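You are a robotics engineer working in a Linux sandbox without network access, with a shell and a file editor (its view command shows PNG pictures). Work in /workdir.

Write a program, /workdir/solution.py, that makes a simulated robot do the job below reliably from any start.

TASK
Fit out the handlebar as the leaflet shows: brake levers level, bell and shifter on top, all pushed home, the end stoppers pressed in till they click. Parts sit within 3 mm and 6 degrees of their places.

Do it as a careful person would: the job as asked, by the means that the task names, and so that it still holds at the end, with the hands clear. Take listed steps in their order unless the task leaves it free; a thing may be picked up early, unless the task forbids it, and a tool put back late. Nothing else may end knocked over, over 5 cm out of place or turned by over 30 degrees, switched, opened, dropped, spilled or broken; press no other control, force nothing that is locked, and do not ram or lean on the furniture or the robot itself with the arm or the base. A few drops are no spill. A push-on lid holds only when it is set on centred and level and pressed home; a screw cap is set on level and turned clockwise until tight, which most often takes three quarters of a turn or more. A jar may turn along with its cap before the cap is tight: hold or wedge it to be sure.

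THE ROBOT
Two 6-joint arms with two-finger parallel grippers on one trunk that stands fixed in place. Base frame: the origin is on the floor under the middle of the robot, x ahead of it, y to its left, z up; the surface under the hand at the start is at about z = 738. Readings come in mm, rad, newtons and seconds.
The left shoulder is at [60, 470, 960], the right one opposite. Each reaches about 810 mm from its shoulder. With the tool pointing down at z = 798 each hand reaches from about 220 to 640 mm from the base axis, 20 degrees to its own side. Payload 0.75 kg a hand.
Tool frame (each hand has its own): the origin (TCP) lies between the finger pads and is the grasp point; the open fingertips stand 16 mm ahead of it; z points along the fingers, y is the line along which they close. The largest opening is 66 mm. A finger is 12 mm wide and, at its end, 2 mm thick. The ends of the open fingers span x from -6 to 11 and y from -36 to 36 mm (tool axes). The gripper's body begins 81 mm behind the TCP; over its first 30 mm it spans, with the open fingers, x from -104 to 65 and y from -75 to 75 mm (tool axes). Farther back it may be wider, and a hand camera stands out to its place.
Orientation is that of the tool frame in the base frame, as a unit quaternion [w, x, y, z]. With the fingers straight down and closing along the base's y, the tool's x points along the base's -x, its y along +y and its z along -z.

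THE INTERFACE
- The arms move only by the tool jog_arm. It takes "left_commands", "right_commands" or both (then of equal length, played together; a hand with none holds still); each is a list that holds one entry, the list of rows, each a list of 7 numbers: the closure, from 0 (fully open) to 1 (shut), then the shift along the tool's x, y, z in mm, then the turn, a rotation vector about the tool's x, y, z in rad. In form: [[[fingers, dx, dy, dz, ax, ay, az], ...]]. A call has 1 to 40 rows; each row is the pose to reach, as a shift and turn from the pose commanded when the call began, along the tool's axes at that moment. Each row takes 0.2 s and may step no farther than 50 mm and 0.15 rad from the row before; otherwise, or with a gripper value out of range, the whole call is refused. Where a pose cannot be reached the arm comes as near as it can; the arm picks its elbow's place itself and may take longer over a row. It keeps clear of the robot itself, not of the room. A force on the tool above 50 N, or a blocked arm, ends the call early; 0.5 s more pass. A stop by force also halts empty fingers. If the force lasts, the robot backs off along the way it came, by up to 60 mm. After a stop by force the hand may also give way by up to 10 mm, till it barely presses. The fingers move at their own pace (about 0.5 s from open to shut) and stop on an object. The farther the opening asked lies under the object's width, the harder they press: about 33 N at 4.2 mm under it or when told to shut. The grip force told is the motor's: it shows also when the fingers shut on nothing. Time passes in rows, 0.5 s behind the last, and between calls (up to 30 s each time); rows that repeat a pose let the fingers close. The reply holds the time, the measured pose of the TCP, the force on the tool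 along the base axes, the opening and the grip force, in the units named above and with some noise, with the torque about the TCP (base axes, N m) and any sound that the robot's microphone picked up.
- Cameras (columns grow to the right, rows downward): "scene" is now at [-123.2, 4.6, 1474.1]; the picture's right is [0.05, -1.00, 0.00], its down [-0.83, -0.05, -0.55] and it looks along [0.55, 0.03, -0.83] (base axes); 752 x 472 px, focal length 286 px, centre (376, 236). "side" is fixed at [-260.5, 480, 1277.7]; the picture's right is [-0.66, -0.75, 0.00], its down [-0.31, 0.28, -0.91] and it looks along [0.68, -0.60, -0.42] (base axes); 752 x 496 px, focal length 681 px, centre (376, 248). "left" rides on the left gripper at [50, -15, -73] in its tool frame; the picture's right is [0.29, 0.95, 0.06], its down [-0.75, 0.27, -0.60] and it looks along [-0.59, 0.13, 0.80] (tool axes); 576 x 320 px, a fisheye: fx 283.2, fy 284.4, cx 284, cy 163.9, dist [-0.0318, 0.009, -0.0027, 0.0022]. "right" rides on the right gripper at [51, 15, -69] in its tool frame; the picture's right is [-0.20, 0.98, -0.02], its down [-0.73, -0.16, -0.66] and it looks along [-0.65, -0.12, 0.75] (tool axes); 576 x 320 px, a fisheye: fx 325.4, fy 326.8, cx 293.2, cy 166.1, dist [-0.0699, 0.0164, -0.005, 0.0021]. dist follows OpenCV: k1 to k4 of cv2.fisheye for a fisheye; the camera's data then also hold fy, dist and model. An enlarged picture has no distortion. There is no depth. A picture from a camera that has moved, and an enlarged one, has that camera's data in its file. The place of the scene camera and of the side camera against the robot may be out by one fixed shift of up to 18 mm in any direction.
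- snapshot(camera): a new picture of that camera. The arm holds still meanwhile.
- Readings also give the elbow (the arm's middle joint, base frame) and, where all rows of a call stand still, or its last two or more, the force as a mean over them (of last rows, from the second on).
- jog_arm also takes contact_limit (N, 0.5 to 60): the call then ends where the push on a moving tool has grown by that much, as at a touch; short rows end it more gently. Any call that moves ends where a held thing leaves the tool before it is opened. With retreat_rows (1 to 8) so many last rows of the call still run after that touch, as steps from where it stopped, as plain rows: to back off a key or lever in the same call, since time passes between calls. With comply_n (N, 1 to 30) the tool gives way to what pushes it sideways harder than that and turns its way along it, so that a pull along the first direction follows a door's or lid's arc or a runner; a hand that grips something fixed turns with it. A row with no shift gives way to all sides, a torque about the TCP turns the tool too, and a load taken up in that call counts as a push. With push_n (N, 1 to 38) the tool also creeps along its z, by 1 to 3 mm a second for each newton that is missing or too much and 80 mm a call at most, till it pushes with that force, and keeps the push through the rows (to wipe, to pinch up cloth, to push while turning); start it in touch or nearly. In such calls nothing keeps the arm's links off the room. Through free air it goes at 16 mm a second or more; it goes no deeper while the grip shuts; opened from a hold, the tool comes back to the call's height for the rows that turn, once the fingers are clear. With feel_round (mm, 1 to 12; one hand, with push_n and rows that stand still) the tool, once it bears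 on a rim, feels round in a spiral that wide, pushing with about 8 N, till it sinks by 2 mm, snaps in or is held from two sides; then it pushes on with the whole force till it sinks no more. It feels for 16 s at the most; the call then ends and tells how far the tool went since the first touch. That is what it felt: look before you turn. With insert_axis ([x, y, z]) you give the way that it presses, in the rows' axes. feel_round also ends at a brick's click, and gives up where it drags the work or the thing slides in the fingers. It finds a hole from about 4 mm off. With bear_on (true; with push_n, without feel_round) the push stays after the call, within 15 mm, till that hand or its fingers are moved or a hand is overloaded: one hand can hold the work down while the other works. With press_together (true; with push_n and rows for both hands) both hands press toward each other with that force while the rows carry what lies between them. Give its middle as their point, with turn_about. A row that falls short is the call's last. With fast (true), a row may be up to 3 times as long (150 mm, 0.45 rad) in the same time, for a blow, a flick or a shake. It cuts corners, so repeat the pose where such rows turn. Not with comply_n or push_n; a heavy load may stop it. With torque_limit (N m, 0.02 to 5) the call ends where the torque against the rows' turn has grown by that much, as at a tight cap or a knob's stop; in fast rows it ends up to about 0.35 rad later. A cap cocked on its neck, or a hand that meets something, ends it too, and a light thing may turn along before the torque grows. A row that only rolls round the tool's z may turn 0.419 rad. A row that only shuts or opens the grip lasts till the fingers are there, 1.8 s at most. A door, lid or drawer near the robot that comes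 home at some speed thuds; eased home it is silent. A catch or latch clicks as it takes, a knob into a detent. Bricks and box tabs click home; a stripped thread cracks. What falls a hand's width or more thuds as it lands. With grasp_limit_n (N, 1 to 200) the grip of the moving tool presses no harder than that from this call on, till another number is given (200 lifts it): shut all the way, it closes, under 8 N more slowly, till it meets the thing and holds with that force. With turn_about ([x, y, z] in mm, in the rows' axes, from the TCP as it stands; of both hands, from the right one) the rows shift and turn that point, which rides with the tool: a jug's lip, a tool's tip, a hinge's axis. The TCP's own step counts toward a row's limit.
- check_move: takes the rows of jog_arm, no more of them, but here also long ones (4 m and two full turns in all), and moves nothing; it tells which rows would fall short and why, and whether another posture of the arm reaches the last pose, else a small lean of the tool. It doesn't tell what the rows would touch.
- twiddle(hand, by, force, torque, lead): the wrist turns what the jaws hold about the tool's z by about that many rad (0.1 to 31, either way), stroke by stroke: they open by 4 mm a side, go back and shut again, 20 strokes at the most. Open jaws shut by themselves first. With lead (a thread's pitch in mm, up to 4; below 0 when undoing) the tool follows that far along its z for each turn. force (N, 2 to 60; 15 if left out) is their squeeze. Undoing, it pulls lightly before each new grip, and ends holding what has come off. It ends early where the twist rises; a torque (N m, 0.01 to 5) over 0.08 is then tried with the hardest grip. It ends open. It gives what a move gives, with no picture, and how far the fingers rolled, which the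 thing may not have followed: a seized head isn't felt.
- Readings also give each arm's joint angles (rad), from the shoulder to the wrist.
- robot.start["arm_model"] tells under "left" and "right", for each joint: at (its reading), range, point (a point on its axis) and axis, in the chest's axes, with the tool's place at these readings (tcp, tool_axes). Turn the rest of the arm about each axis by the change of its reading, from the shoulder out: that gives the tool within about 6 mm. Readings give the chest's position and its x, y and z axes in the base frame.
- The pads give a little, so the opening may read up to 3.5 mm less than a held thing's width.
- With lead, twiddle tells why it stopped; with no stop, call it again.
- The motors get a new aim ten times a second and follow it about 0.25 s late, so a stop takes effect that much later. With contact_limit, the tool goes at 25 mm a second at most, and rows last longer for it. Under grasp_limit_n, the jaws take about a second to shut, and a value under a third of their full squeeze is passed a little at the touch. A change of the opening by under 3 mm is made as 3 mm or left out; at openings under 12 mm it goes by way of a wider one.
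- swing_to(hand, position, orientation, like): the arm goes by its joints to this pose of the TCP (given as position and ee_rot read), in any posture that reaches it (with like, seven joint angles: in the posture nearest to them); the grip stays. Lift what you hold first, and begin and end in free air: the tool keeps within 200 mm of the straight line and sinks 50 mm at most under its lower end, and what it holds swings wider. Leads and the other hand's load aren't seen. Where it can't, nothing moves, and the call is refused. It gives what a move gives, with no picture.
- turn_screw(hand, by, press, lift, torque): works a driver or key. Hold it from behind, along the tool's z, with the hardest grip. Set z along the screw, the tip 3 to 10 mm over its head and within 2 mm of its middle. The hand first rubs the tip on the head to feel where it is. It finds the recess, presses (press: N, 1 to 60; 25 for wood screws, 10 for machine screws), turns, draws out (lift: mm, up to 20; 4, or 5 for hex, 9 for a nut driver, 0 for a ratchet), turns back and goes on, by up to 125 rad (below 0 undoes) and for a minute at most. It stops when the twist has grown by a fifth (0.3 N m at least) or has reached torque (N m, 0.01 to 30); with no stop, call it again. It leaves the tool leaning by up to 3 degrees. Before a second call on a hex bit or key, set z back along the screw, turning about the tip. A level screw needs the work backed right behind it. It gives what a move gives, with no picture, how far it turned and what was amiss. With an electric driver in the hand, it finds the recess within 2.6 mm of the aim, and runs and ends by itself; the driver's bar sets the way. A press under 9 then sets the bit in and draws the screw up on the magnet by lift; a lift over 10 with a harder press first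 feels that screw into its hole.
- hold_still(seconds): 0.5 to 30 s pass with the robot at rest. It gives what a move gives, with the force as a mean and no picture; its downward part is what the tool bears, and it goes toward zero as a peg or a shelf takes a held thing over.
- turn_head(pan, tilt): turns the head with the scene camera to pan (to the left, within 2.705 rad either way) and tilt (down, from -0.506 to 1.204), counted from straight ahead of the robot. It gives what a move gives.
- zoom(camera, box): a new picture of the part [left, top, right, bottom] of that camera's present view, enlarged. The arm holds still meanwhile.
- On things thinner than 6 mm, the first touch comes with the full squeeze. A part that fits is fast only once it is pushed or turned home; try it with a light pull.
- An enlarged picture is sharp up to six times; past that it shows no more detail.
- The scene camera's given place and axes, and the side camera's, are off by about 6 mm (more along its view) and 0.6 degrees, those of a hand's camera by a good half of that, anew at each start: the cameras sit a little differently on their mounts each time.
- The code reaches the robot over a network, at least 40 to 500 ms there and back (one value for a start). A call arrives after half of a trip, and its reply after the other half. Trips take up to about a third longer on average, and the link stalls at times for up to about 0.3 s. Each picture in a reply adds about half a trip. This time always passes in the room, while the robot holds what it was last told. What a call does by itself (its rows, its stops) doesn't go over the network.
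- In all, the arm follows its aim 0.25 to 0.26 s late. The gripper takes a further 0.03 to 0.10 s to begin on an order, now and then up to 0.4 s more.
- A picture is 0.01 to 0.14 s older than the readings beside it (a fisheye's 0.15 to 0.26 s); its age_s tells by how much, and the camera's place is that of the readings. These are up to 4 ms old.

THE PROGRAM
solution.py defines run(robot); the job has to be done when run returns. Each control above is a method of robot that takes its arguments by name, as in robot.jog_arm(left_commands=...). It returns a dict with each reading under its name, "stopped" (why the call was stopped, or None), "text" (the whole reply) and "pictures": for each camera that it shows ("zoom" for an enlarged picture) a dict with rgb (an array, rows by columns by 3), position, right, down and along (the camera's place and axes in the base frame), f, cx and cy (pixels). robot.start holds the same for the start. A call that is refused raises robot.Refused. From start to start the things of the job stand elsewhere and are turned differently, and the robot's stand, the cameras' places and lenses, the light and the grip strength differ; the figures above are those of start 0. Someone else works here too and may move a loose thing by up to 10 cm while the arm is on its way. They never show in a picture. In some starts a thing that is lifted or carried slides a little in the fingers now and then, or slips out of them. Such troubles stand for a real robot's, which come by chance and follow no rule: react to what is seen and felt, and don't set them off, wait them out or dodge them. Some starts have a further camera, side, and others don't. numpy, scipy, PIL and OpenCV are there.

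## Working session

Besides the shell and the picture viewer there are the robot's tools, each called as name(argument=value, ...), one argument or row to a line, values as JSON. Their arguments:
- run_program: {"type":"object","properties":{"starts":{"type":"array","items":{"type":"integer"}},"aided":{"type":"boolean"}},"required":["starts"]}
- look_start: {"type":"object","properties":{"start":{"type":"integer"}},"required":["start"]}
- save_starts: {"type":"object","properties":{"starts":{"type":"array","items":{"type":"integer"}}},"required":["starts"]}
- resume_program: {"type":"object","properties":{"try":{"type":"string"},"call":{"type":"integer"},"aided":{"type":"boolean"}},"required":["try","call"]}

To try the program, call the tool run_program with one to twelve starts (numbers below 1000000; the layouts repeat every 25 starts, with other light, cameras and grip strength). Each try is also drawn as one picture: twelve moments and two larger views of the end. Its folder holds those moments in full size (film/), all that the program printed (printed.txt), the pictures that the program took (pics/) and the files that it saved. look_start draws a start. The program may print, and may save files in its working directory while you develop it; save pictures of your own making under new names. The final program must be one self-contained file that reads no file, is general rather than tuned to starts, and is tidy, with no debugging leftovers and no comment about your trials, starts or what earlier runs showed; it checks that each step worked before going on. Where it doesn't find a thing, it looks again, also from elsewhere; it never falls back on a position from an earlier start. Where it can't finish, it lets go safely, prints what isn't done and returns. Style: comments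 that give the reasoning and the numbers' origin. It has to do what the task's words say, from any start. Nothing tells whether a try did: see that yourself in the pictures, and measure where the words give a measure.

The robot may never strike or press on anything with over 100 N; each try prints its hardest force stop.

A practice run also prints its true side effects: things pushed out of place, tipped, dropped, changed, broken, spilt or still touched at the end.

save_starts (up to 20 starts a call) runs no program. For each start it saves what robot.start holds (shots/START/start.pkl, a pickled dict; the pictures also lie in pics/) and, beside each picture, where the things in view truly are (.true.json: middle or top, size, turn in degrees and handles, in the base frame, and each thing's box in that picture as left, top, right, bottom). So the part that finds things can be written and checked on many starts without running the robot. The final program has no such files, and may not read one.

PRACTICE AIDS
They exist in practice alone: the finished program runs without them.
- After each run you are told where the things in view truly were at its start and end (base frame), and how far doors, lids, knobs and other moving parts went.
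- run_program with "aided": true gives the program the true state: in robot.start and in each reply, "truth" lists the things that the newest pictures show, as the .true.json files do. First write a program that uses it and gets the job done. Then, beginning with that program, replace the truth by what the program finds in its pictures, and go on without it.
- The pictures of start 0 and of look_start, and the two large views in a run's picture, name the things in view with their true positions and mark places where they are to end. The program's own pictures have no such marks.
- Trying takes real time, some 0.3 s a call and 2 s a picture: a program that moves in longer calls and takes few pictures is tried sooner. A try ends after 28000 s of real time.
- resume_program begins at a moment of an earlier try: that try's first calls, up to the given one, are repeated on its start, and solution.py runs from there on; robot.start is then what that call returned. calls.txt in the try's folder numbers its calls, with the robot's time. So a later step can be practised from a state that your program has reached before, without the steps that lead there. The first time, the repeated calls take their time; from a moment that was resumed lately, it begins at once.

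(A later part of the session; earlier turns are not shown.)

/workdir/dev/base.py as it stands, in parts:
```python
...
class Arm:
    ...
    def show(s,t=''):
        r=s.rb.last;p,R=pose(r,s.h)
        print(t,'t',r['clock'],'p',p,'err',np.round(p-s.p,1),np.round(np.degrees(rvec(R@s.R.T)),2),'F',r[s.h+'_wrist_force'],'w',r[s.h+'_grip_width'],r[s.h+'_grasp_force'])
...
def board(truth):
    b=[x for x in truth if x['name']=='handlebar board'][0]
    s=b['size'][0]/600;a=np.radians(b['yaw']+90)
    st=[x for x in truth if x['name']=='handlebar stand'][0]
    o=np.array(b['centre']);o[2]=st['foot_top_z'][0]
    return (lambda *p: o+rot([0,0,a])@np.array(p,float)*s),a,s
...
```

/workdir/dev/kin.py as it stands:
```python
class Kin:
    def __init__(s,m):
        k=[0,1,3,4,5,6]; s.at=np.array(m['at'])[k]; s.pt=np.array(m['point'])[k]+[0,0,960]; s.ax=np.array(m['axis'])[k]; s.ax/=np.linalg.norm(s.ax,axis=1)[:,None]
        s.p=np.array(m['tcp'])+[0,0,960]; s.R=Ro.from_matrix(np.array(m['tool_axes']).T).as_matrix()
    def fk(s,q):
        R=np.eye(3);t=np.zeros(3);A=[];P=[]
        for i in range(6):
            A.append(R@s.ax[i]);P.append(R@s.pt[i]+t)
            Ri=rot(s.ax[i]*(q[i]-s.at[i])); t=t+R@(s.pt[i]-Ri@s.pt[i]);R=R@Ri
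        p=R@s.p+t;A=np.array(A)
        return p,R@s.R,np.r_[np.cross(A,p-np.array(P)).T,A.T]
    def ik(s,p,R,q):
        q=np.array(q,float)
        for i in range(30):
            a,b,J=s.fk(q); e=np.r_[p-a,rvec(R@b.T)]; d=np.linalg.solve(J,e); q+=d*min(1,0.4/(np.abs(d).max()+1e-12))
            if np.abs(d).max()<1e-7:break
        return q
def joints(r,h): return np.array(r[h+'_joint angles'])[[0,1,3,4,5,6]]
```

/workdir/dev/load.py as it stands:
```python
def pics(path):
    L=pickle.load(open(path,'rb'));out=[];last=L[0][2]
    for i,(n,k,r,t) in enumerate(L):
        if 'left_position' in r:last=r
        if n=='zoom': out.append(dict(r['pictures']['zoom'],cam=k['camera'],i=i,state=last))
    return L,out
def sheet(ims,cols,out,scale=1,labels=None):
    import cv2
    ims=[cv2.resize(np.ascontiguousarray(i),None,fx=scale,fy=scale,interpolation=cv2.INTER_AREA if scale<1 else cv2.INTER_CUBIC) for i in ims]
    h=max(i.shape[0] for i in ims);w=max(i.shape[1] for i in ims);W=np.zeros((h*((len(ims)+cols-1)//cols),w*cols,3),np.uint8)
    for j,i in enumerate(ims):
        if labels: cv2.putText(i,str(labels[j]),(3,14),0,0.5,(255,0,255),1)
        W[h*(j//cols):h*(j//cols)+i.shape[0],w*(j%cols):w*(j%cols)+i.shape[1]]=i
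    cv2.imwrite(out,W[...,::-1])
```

View /workdir/v/a.png

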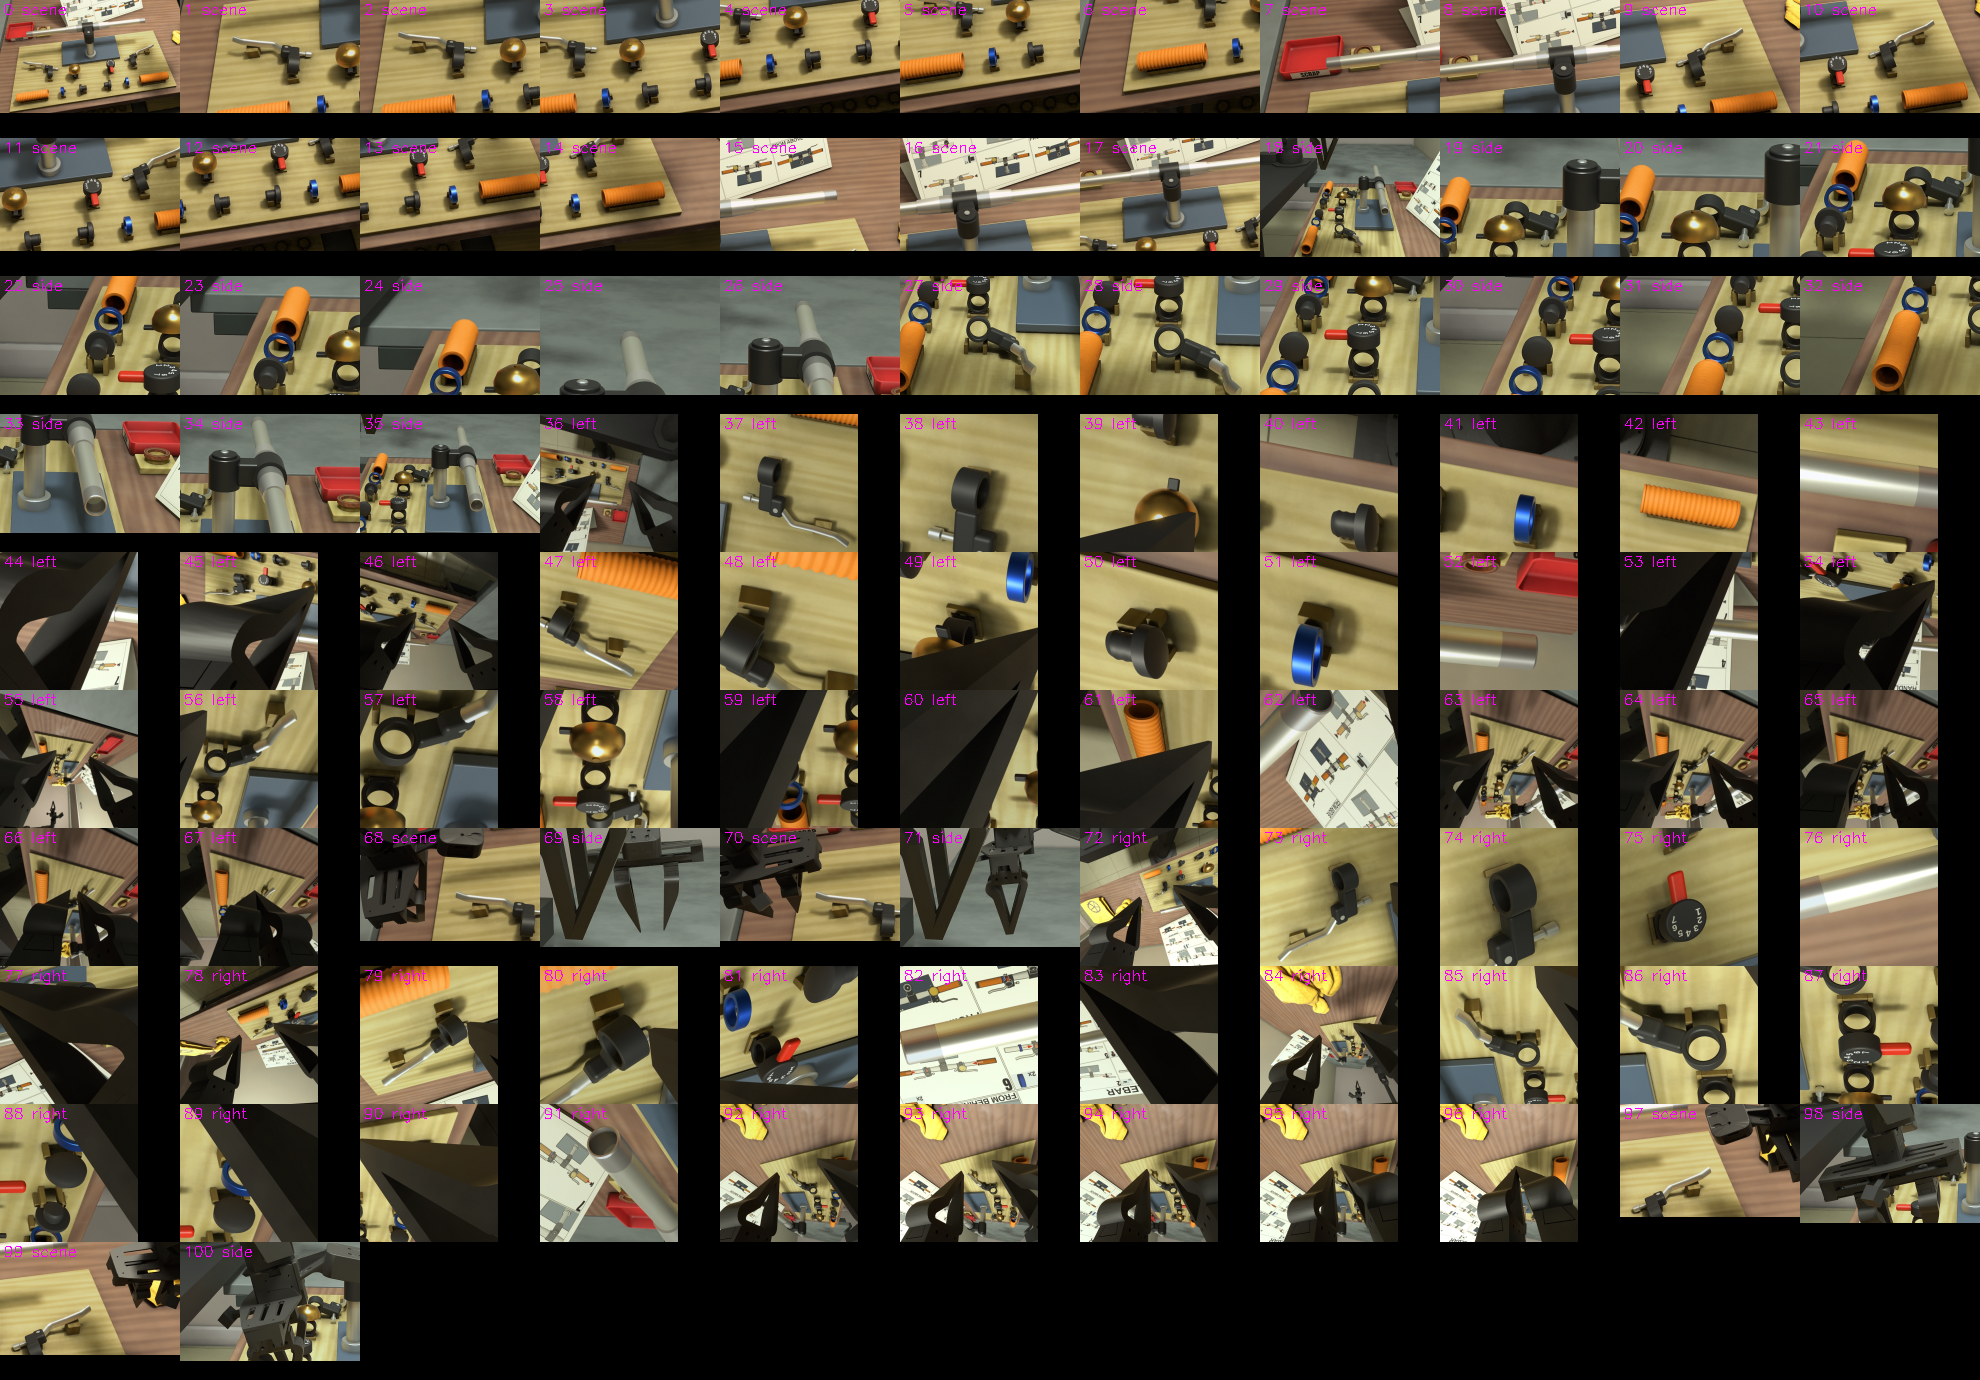

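```bash
cd /workdir; cat > /tmp/a.py <<'E'
exec(open('dev/base.py').read());exec(open('dev/load.py').read())
L,P=pics('runs/006_start9/log.pkl')
g=lambda a:(255*(a/255.)**0.7).astype(np.uint8)
I=[37,74,86,40,50,41,42,75,87]
sheet([g(P[i]['rgb']) for i in I],3,'v/a.png',1,I)
I=[29,21,69,71,34,28]
sheet([g(P[i]['rgb']) for i in I],2,'v/b.png',1,I)
E
python3 /tmp/a.py
```

```text
(no output)
```

View /workdir/v/a.png

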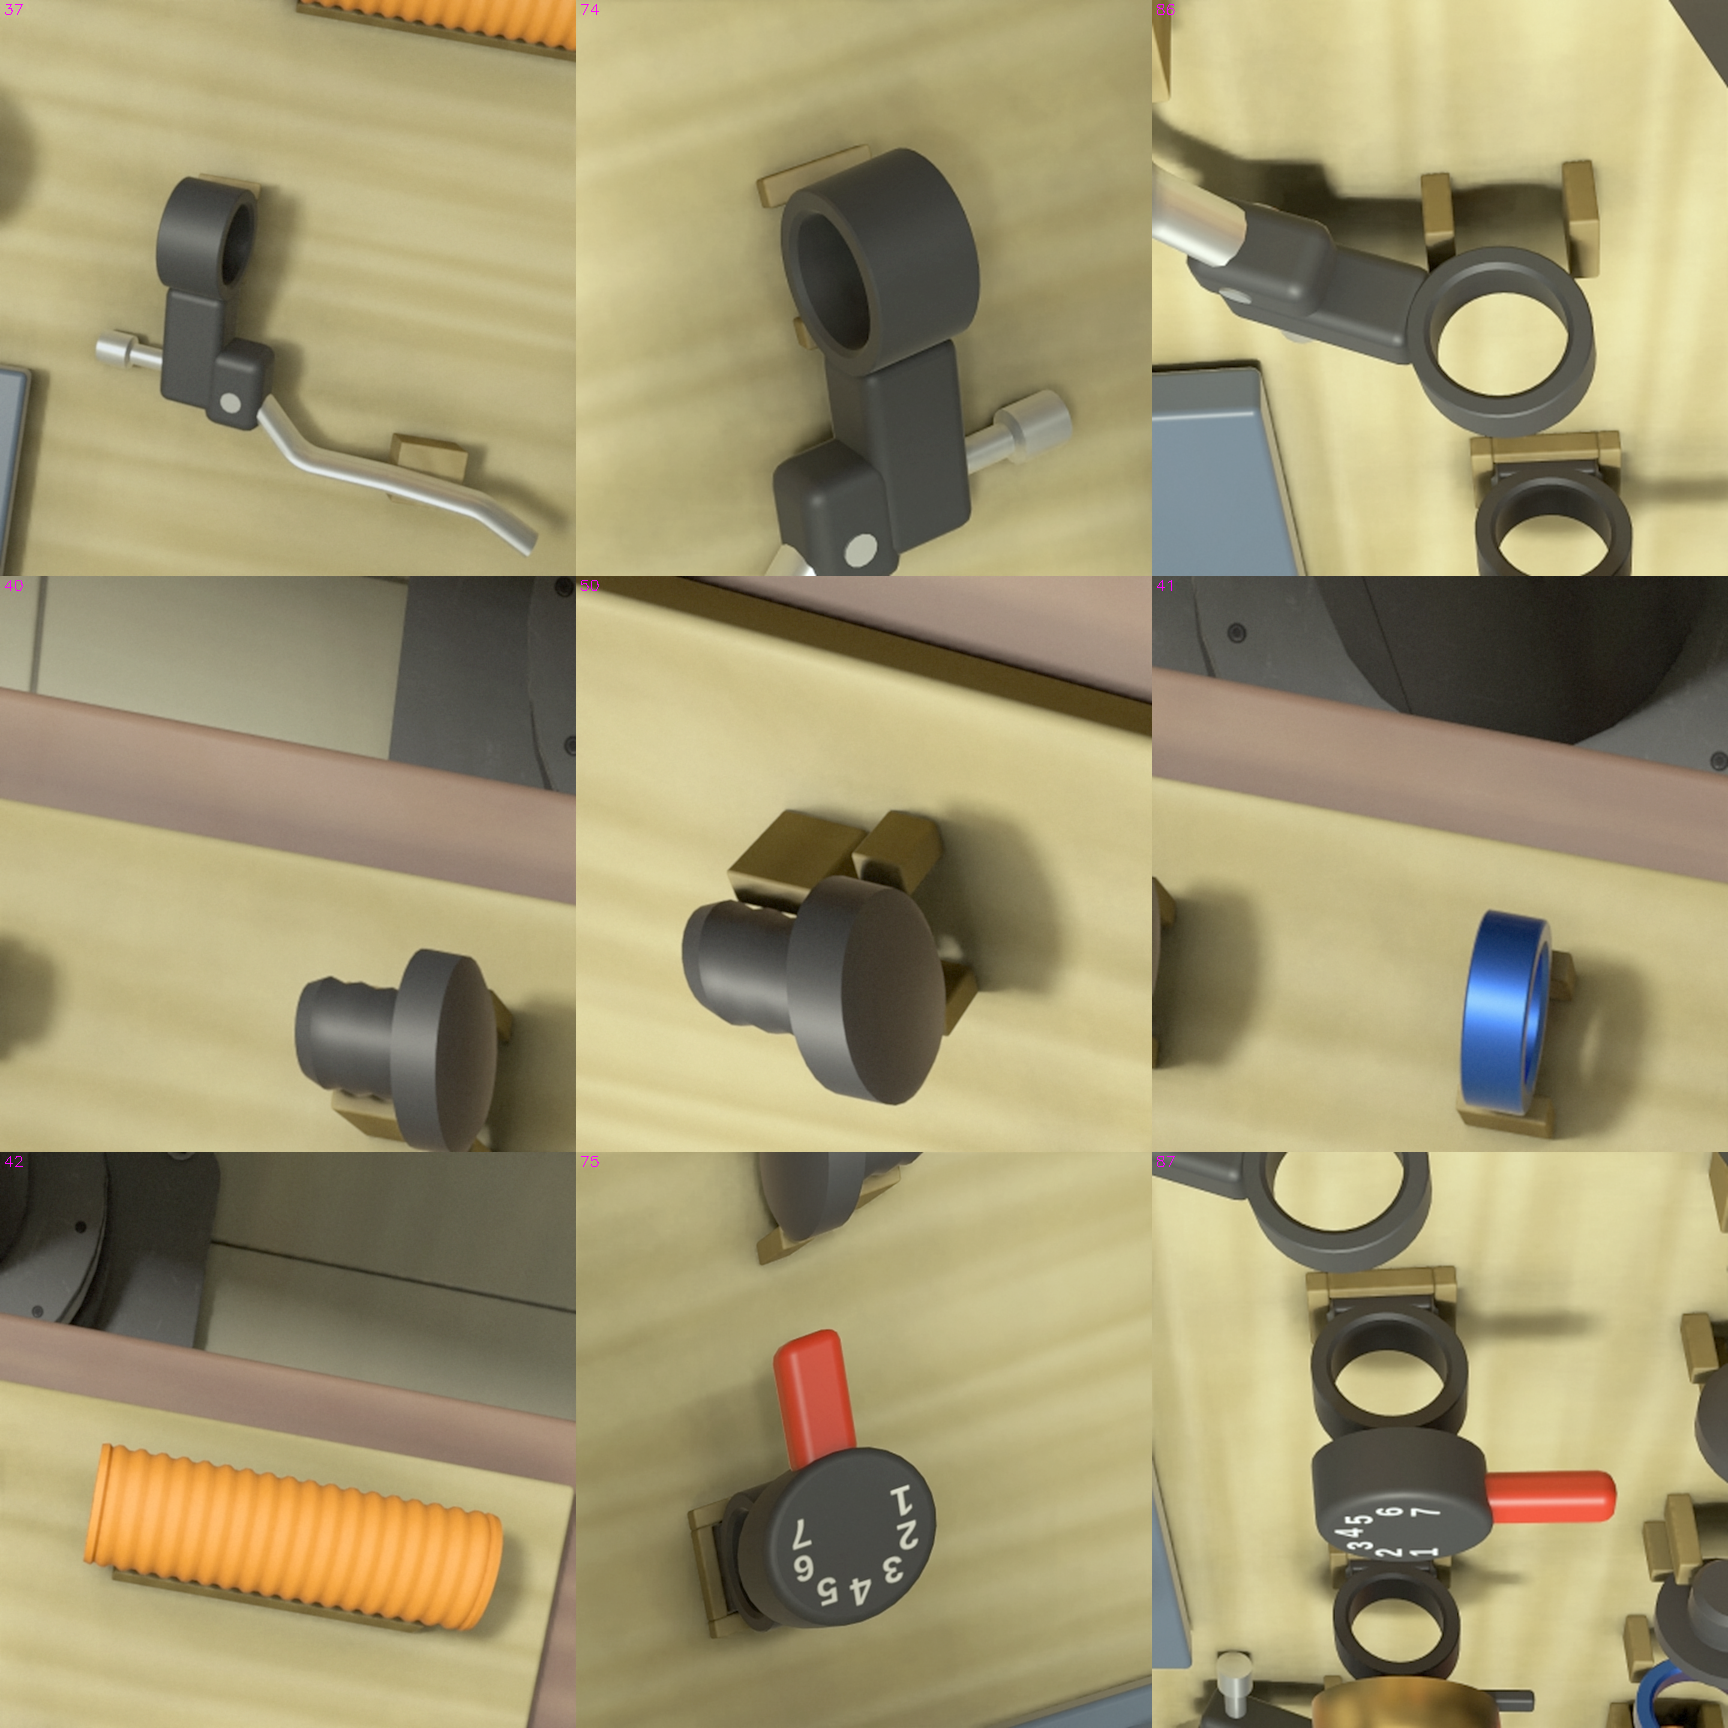

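View /workdir/v/b.png

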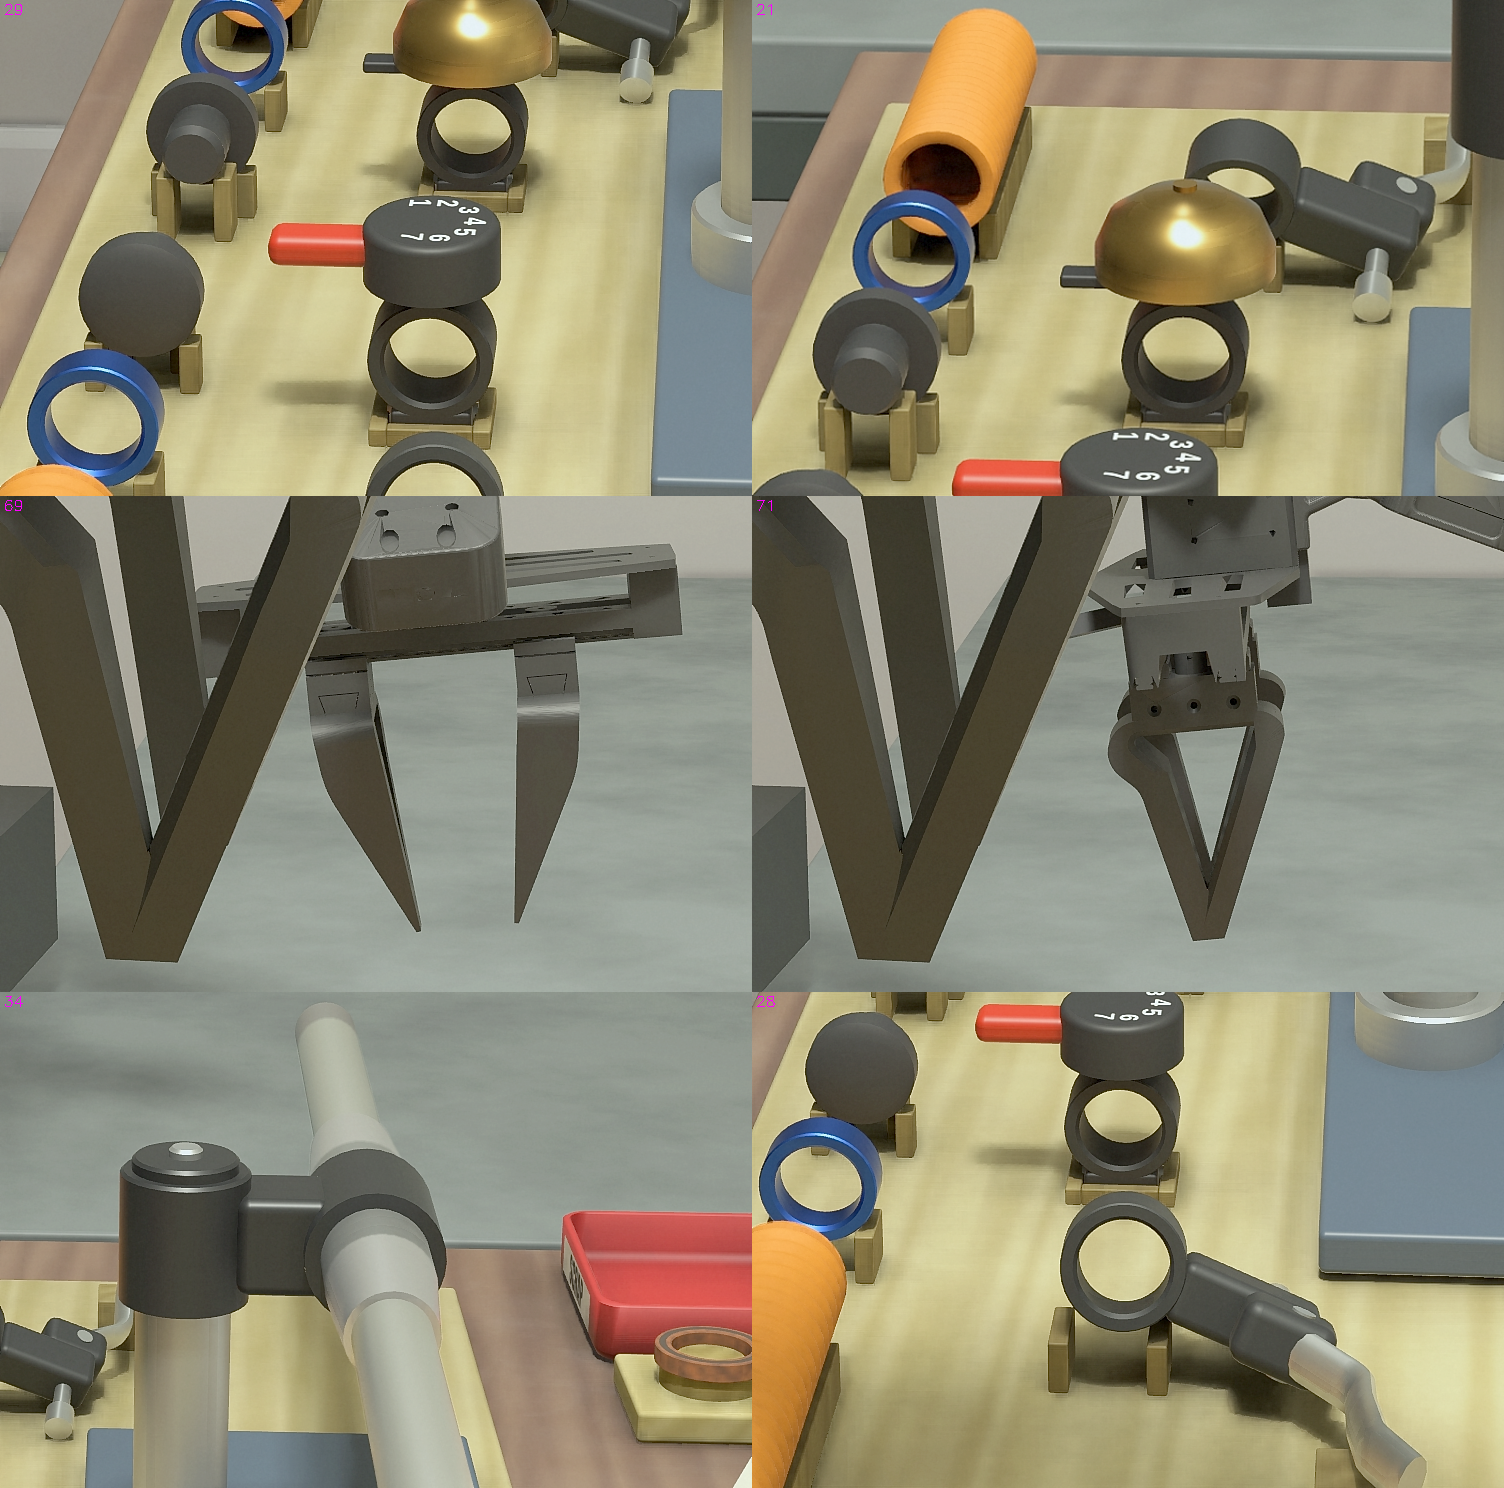

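```bash
cd /workdir; mkdir -p src; cat > src/a_geom.py <<'E'
import cv2
import numpy as np
from scipy.optimize import least_squares
from scipy.spatial.transform import Rotation

X, Y, Z = np.eye(3)
DEG = np.pi / 180


# ---------------------------------------------------------------- geometry

def rot(vector):
    return cv2.Rodrigues(np.asarray(vector, float))[0]


def rotvec(matrix):
    return Rotation.from_matrix(matrix[:3, :3]).as_rotvec()


def frame(position=(0, 0, 0), axes=np.eye(3)):
    pose = np.eye(4)
    pose[:3, :3], pose[:3, 3] = axes, position
    return pose


def shift(x=0.0, y=0.0, z=0.0):
    return frame((x, y, z))


def turn(vector):
    return frame(axes=rot(vector))


def inv(pose):
    return frame(-pose[:3, :3].T @ pose[:3, 3], pose[:3, :3].T)


def apply(pose, points):
    return np.asarray(points, float) @ pose[:3, :3].T + pose[:3, 3]


def step(six):
    return frame(six[:3], rot(six[3:]))


def unstep(pose):
    return np.r_[pose[:3, 3], rotvec(pose)]


def length(vectors):
    return np.linalg.norm(vectors, axis=-1)


def unit(vectors):
    return vectors / np.maximum(length(vectors), 1e-12)[..., None]

E
cat > src/b_mesh.py <<'E'

# ------------------------------------------------------------------ shapes
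# A skin is a grid of points, rings by corners, closed round each ring.

def lathe(centre, axis, profile, corners=40):
    """Skin of a turned body; the profile runs (place along the axis, radius) up its outside."""
    axis = unit(np.asarray(axis, float))
    across = unit(np.cross(axis, X if abs(axis[0]) < 0.9 else Z))
    angle = np.arange(corners) * 2 * np.pi / corners
    spokes = np.outer(np.cos(angle), across) + np.outer(np.sin(angle), np.cross(axis, across))
    return np.array([centre + along * axis + radius * spokes for along, radius in profile])


def rod(centre, axis, start, end, radius, corners=24):
    return lathe(centre, axis, [(start, 0), (start, radius), (end, radius), (end, 0)], corners)


def block(low, high, rounding):
    """Skin of a box with rounded edges: a ball whose eight octants are drawn apart."""
    low, high = np.add(low, rounding), np.subtract(high, rounding)
    quarter = np.linspace(0, np.pi / 2, 5)
    posts = [(high[0], high[1]), (low[0], high[1]), (low[0], low[1]), (high[0], low[1])]
    rings = [[(x + rounding * np.cos(up) * np.cos(a + k * np.pi / 2),
               y + rounding * np.cos(up) * np.sin(a + k * np.pi / 2), z + rounding * np.sin(up))
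              for k, (x, y) in enumerate(posts) for a in quarter]
             for z, ups in ((low[2], quarter - np.pi / 2), (high[2], quarter)) for up in ups]
    return capped(rings)


def capped(rings):
    rings = np.asarray(rings, float)
    ends = np.broadcast_to(rings[[0, -1]].mean(1, keepdims=True), (2,) + rings.shape[1:])
    return np.concatenate([ends[:1], rings, ends[1:]])


def blade(path, half_width, half_height):
    """Skin of an oval rod bent along a path in the x-y plane."""
    path = np.c_[path, np.zeros(len(path))]
    runs = unit(np.diff(path, axis=0))
    ways = unit(np.r_[runs[:1], runs] + np.r_[runs, runs[-1:]])
    angle = np.arange(20) * np.pi / 10
    return capped([point + np.outer(np.cos(angle), half_width * np.cross(Z, way))
                   + np.outer(np.sin(angle), half_height * Z) for point, way in zip(path, ways)])


def mirrored(skins):
    return [skin[:, ::-1] * [1, -1, 1] for skin in skins]


class Shape:
    """Skins joined into one rigid thing, with what is needed to draw its outline from anywhere."""

    def __init__(self, skins):
        points, quads, edges, sides, owner = [], [], [], [], []
        for number, skin in enumerate(skins):
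            rings, corners = skin.shape[:2]
            at = sum(map(len, points)) + np.arange(rings * corners).reshape(rings, corners)
            face = sum(map(len, quads)) + np.arange((rings - 1) * corners).reshape(-1, corners)
            onward = np.roll(at, -1, 1)
            points.append(skin.reshape(-1, 3))
            quads.append(np.stack([at[:-1], onward[:-1], onward[1:], at[1:]], -1).reshape(-1, 4))
            for ends, faces in (((at[1:-1], onward[1:-1]), (face[:-1], face[1:])),
                                ((at[:-1], at[1:]), (np.roll(face, 1, 1), face))):
                edges.append(np.stack(ends, -1).reshape(-1, 2))
                sides.append(np.stack(faces, -1).reshape(-1, 2))
                owner.append(np.full(len(edges[-1]), number))
        self.points, self.quads = np.concatenate(points), np.concatenate(quads)
        corner = self.points[self.quads]
        self.normals = unit(np.cross(corner[:, 2] - corner[:, 0], corner[:, 3] - corner[:, 1]))
        self.levels = np.sum(self.normals * corner.mean(1), 1)
        edges, sides = np.concatenate(edges), np.concatenate(sides)
        real = (length(self.normals[sides]).min(1) > 0.5) & (
            length(np.diff(self.points[edges], axis=1)[:, 0]) > 1e-3)
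        self.edges, self.sides, self.owner = edges[real], sides[real], np.concatenate(owner)[real]
        # A fold of over 35 degrees shows as a step in the shading.
        self.sharp = np.prod(self.normals[self.sides], axis=1).sum(1) < np.cos(35 * DEG)

    def facing(self, pose):
        """Which faces are turned to the camera; pose is the shape's in the camera's frame."""
        return self.normals @ inv(pose)[:3, 3] > self.levels + 1e-9

    def hides(self, pose, points, slack):
        """Which of these points (camera frame) lie more than slack behind the shape."""
        front = self.facing(pose)
        corner = apply(pose, self.points)[self.quads[front]]
        normal = self.normals[front] @ pose[:3, :3].T
        ahead = corner[..., 2].min(1) > 1
        flat = corner[..., :2] / np.maximum(corner[..., 2:], 1)
        low = np.where(ahead[:, None], flat.min(1), -np.inf).astype(np.float32)
        high = np.where(ahead[:, None], flat.max(1), np.inf).astype(np.float32)
        u, v = (points[:, :2] / points[:, 2:]).astype(np.float32).T[..., None]
        ray, face = np.nonzero((u > low[:, 0]) & (u < high[:, 0]) & (v > low[:, 1]) & (v < high[:, 1]))
        walls = np.cross(corner, np.roll(corner, -1, 1))
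        inside = (np.einsum('nkj,nj->nk', walls[face], points[ray]) <= 1e-9).all(1)
        ray, face = ray[inside], face[inside]
        reach = np.sum(normal * corner.mean(1), 1)[face] / np.minimum(
            np.sum(normal[face] * unit(points[ray]), 1), -1e-9)
        hidden = np.zeros(len(points), bool)
        hidden[ray[reach < length(points[ray]) - slack]] = True
        return hidden

E
cat > src/d_fit.py <<'E'

# ------------------------------------------------------- fitting to pictures

class View:
    """An enlarged, and so undistorted, picture with its colour gradients."""

    def __init__(self, picture):
        self.rgb = picture['rgb']
        self.f = picture['f']
        self.centre = np.array([picture['cx'], picture['cy']]) - 0.5
        self.size = np.array(self.rgb.shape[1::-1])
        # The root evens out the contrast of edges in dark and in bright parts.
        tone = cv2.GaussianBlur(16 * np.sqrt(self.rgb.astype(np.float32) + 8), (0, 0), 0.9)
        self.slopes = [cv2.Sobel(tone, cv2.CV_32F, 1 - k, k, scale=1 / 8) for k in (0, 1)]

    def project(self, points):
        return self.centre + self.f * points[..., :2] / np.maximum(points[..., 2:], 1e-3)

    def shows(self, pixels, margin=3):
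        return ((pixels > margin) & (pixels < self.size - 1 - margin)).all(-1)

    def contrast(self, pixels, normals):
        """Strength of an edge that runs square to each normal, at its row of pixels."""
        nu, nv = normals.T.astype(np.float32)[..., None, None]
        tangents = normals[:, None, ::-1] * [-1, 1]
        du, dv = (sum(cv2.remap(slope, (pixels + k * tangents).astype(np.float32), None, cv2.INTER_LINEAR)
                      for k in (-1.5, 0, 1.5)) / 3 for slope in self.slopes)
        return np.maximum(length(du * nu + dv * nv) - 1.5 * length(dv * nu - du * nv), 0)


class Outline:
    """Evenly spaced points on those edges of a shape that a view should show."""

    def __init__(self, view, shape, pose, screens=(), spacing=5.0):
        self.view = view
        front = shape.facing(pose)[shape.sides]
        rim = front[:, 0] != front[:, 1]
        chosen = np.flatnonzero(rim | (shape.sharp & front[:, 0]))
        ends = apply(pose, shape.points)[shape.edges[chosen]]
        span = view.f * length(np.diff(unit(ends), axis=1)[:, 0]) / spacing
        total = np.cumsum(span)
        marks = np.arange(0.5, total[-1])
        index = np.searchsorted(total, marks)
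        share = 1 - (total[index] - marks) / span[index]
        edge = chosen[index]
        first, second = shape.points[shape.edges[edge]].transpose(1, 0, 2)
        points = first + share[:, None] * (second - first)
        seen = apply(pose, points)
        keep = np.flatnonzero((seen[:, 2] > 10) & view.shows(view.project(seen)))
        keep = keep[~shape.hides(pose, seen[keep], 0.4)]
        for screen, place in screens:
            keep = keep[~screen.hides(place, seen[keep], 0.4)]
        self.edge, self.share, self.points = edge[keep], share[keep], points[keep]
        self.rim, self.owner = rim[self.edge], shape.owner[self.edge]
        # The plane through the lens and an edge gives the edge's normal in the picture.
        plane = np.cross(seen[keep], (second - first)[keep] @ pose[:3, :3].T)
        outward = shape.normals[shape.sides[self.edge]].sum(1) @ pose[:3, :3].T
        self.normals = unit(plane[:, :2] * np.where(np.sum(plane * outward, 1) < 0, -1, 1)[:, None])
        self.pixels = view.project(seen[keep])
        self.weight = np.where(self.rim, 1.0, 0.5)

    def search(self, reach):
        """Notes, along each point's normal, the strongest few edges within reach pixels."""
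        steps = np.arange(-reach - 1, reach + 2.0)
        strength = self.view.contrast(self.pixels[:, None] + steps[:, None] * self.normals[:, None],
                                      self.normals)
        before, here, after = strength[:, :-2], strength[:, 1:-1], strength[:, 2:]
        peak = np.where((here > before) & (here >= after), here, 0)
        place = steps[1:-1] + 0.5 * (after - before) / np.maximum(2 * here - before - after, 1e-6)
        best = np.argsort(-peak, axis=1)[:, :4]
        peak = np.take_along_axis(peak, best, 1)
        self.offsets = np.where(peak > 0, np.take_along_axis(place, best, 1), 1e3)
        # Grain gives slopes of about 1; a real edge has several times that.
        self.belief = peak ** 2 / (peak ** 2 + 2.5 ** 2) * np.sqrt(peak / (peak[:, :1] + 1e-6))

    def match(self, pose, blur):
        """Each point's miss in pixels, the trust in it, and how a step of the pose moves it."""
        seen = apply(pose, self.points)
        moved = np.sum((self.view.project(seen) - self.pixels) * self.normals, 1)
        misses = self.offsets - moved[:, None]
        odds = self.belief * np.exp(-0.5 * np.minimum((misses / blur) ** 2, 60))
        miss = np.sum(odds * misses, 1) / (odds.sum(1) + 1e-12)
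        pull = np.c_[self.normals, -np.sum(self.normals * seen[:, :2], 1) / seen[:, 2]]
        pull = (pull * (self.view.f / seen[:, 2:])) @ pose[:3, :3]
        return miss, odds.max(1), np.c_[pull, np.cross(self.points, pull)]


class Fit:
    """A fitted pose, the share of the outline that the pictures bear out, and how sure it is."""

    def __init__(self, pose, score=0.0, count=0, information=None):
        self.pose, self.score, self.count, self.information = pose, score, count, information


def slide_to_edges(view, shape, pose, screens, reach):
    """Turns the line of sight so that the whole outline, shifted up to reach pixels, fits best."""
    outline = Outline(view, shape, pose, screens, 7.0)
    if len(outline.points) < 8:
        return pose
    some = slice(None, None, 1 + len(outline.points) // 300)
    steps = np.arange(-reach, reach + 1, 2.0)
    shifts = np.stack(np.meshgrid(steps, steps), -1).reshape(-1, 2)
    strength = view.contrast(outline.pixels[some, None] + shifts, outline.normals[some])
    votes = (outline.weight[some] @ (strength / (strength + 4))).reshape(len(steps), -1)
    best = shifts[np.argmax(cv2.GaussianBlur(votes, (0, 0), 1.0))]
    middle = outline.pixels.mean(0) - view.centre
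    return turn(np.cross(unit(np.r_[middle, view.f]), unit(np.r_[middle + best, view.f]))) @ pose


def fit(views, shape, pose, spread, screens=(), blurs=(6, 3, 1.5, 1), prior=None, pivot=np.eye(4)):
    """Moves a shape (pose in the camera's frame) till its outline lies on the views' edges.

    spread is how far it may be off the prior, in mm and rad, along and about the axes of pivot,
    a frame on the shape. Edges attract from blur pixels away, less at each stage.
    """
    prior = pose if prior is None else prior
    stiffness = np.diag(1 / np.asarray(spread, float) ** 2)
    axes, origin = pivot[:3, :3], pivot[:3, 3]
    to_shape = np.block([[axes, np.cross(origin, axes.T).T], [np.zeros((3, 3)), axes]])
    for blur in blurs:
        outlines = [Outline(view, shape, pose, screens) for view in views]
        outlines = [outline for outline in outlines if len(outline.points) > 3]
        if not outlines:
            return Fit(prior, information=stiffness)
        for outline in outlines:
            outline.search(int(2.5 * blur + 2))
        weight = np.concatenate([outline.weight for outline in outlines])
        for _ in range(8):
            miss, trust, slope = map(np.concatenate, zip(*(o.match(pose, blur) for o in outlines)))
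            slope = slope @ to_shape
            # Neighbouring points err alike, so each counts for a quarter of a measurement.
            weighted = slope.T * (weight * trust / (trust + 0.2) / (2 * blur) ** 2)
            information = weighted @ slope + stiffness
            off = unstep(inv(prior @ pivot) @ pose @ pivot)
            pose = pose @ pivot @ step(np.linalg.solve(information, weighted @ miss - stiffness @ off)) @ inv(pivot)
    result = Fit(pose, np.sum(weight * trust) / weight.sum(), len(miss), information)
    result.outlines = outlines
    return result

E
cat > dev/models.py <<'E'
D=dict(
 bx=150.,by=300.,bt=12., px0=10.,px1=125.,py=100.,pz=10., 
 postx=42.,postr=14.3,footr=21.,footz=22., headr=19.,headz0=101.,headz1=142.,capr=16.,capz=146.,
 barx=100.,barz=122.,barr=11.1,barl=210.,borer=9.,cham=1.,shy=68.,shr=13.5,tay=40.,tar=15.9,clr=21.,cly=22.,
 ro=15.,ri=11.5,rc=1.,lw=9.,
 nx1=46.,ny=7.5,nz=7.5,kx0=29.,kx1=51.,ky0=5.,ky1=21.,kz=8.,ax=35.,ay1=-17.,ay2=-26.,ar1=2.7,ar2=4.2,
 b0x=44.,b0y=18.,b1x=56.,b1y=35.,b2x=59.,b2y=82.,b3x=68.,b3y=103.,bw=3.5,bh=5.,
 bw2=7.,dr=22.,dz0=20.,dz1=27.,dr1=21.5,dz2=34.,dr2=17.,dz3=38.,dr3=9.,dz4=39.5,knr=3.,knz=41.,stx=-30.,sty=2.5,stz0=17.,stz1=21.,fx=10.,fy=6.,fz=-22.,
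 sw=7.,sr=16.5,sz0=17.,sz1=31.,rx=-38.5,ry=5.5,rz0=20.,rz1=27.,
 cw=4.8,cro=15.,cri=11.5,crc=0.8,coc=0.4,
 gl=52.3,gro=15.1,gri=11.5,grc=0.8,
 tr=15.,tf=7.5,td=10.,tp=-16.,tpr=8.5,tpc=6.5,
)
def ring(w,ro,ri,c,oc=0):
    o=[(-w,ro),(w,ro)] if not oc else [(-w,ro-oc),(-w+oc,ro),(w-oc,ro),(w,ro-oc)]
    return lathe(np.zeros(3),Y,[(0,ri),(-w+c,ri),(-w,ri+c)]+o+[(w,ri+c),(w-c,ri),(0,ri)])
def skins(name,D):
    class N: pass
    d=N();d.__dict__=D;O=np.zeros(3)
    if name=='stand':
        half=[(d.cly,d.tar),(d.tay,d.tar),(d.shy,d.shr),(d.shy,d.barr),(d.barl-90,d.barr),(d.barl-40,d.barr),(d.barl-d.cham,d.barr),(d.barl,d.barr-d.cham),(d.barl,d.borer),(d.barl-25,d.borer),(d.barl-25,0)]
        b=np.array([d.barx,0,d.barz]);p=np.array([d.postx,0,0])
        return [block((-d.bx,-d.by,-d.bt),(d.bx,d.by,0),1.),block((d.px0,-d.py,0),(d.px1,d.py,d.pz),1.5),
          lathe(p,Z,[(d.pz,d.footr),(d.footz,d.footr),(d.footz,d.postr),(d.headz0,d.postr),(d.headz0,d.headr),(d.headz1,d.headr),(d.headz1,d.capr),(d.capz,d.capr),(d.capz,0)]),
          rod(b,Y,-d.cly,d.cly,d.clr,40),block((d.postx+12,-14,d.barz-14),(d.barx-12,14,d.barz+14),3),lathe(b,Y,half),lathe(b,-Y,half)]
    if name=='leverL':
        return [ring(d.lw,d.ro,d.ri,d.rc),block((13.5,-d.ny,-d.nz),(d.nx1,d.ny,d.nz),2),block((d.kx0,d.ky0,-d.kz),(d.kx1,d.ky1,d.kz),3),
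          lathe(X*d.ax,Y,[(d.ay2,0),(d.ay2,d.ar2),(d.ay1,d.ar2),(d.ay1,d.ar1),(-d.ny,d.ar1)],20),
          blade([(d.b0x,d.b0y),(d.b1x,d.b1y),(d.b2x,d.b2y),(d.b3x,d.b3y)],d.bw,d.bh)]
    if name=='leverR': return mirrored(skins('leverL',D))
    foot=block((-d.fx,-d.fy,d.fz),(d.fx,d.fy,-13.5),1)
    if name=='bell':
        return [ring(d.bw2,d.ro,d.ri,d.rc),foot,lathe(O,Z,[(d.dz0,0),(d.dz0,d.dr),(d.dz1,d.dr1),(d.dz2,d.dr2),(d.dz3,d.dr3),(d.dz4,d.knr),(d.knz,d.knr),(d.knz,0)]),block((d.stx,-d.sty,d.stz0),(-8,d.sty,d.stz1),1)]
    if name=='shifter':
        return [ring(d.sw,d.ro,d.ri,d.rc),foot,lathe(O,Z,[(d.sz0,0),(d.sz0,d.sr),(d.sz1-1.5,d.sr),(d.sz1-.45,d.sr-.45),(d.sz1,d.sr-1.5),(d.sz1,0)]),block((d.rx,-d.ry,d.rz0),(-12,d.ry,d.rz1),2.5)]
    if name=='collar': return [ring(d.cw,d.cro,d.cri,d.crc,d.coc)]
    if name=='grip': return [ring(d.gl,d.gro,d.gri,d.grc)]
    if name=='stopper':
        return [lathe(O,Y,[(d.tp,0),(d.tp,d.tpc),(d.tp+3,d.tpr),(0,d.tpr),(0,d.tr),(d.tf,d.tr),(d.td-.8,d.tr*.6),(d.td,0)])]
E
cat > dev/all.py <<'E'
import sys,json,glob,time,pickle
for f in ['dev/base.py','dev/kin.py','dev/load.py','src/a_geom.py','src/b_mesh.py','src/d_fit.py','dev/models.py']: exec(compile(open('/workdir/'+f).read(),f,'exec'))
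np.set_printoptions(suppress=True,linewidth=200,precision=2)
def campose(p): return frame(p['position'],Rotation.from_matrix(np.c_[p['right'],p['down'],p['along']]).as_matrix())
def draw(view,items,gam=0.7,sc=1,screens=()):
    im=cv2.resize((255*(view.rgb/255.)**gam).astype(np.uint8),None,fx=sc,fy=sc,interpolation=cv2.INTER_CUBIC)
    for i,(sh,T) in enumerate(items):
        o=Outline(view,sh,T,[x for j,x in enumerate(items) if j!=i]+list(screens),5/sc)
        for p,r in zip(o.pixels,o.rim):
            u,v=np.round((p+.5)*sc-.5).astype(int); im[v:v+2,u:u+2]=(255,0,0) if r else (0,255,255)
    return im
def truthframe(truth):
    B,a,s=board(truth); return frame(B(0,0,0),rot([0,0,a])),s
def incam(p,Tb,s):
    T=inv(campose(p))@Tb; T[:3,3]/=s; return T
E
cat > /tmp/a.py <<'E'
exec(open('dev/all.py').read())
L,P=pics('runs/006_start9/log.pkl')
Tb,s=truthframe(L[0][2]['truth'])
S=Shape(skins('stand',D));B=Shape(skins('stand',D)[:1])
ims=[]
for I in([0,17],[18,35]):
    v=View(P[I[0]]);T=incam(P[I[0]],Tb,s);t=time.time()
    T=slide_to_edges(v,B,T,(),30)
    f=fit([v],B,T,[10]*3+[.02]*3,pivot=inv(T));print(f.score,f.count,time.time()-t,unstep(incam(P[I[0]],Tb,s)@inv(f.pose)))
    ims+=[draw(View(P[i]),[(S,f.pose)]) for i in I]
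sheet(ims,2,'v/a.png')
E
python3 /tmp/a.py
```

```text
0.8293313507966931 327 0.04849529266357422 [-2.58 18.   -6.64  0.02 -0.    0.  ]
0.8148489440124219 167 0.02288508415222168 [-9.9  -9.49  1.47  0.01 -0.   -0.01]
```

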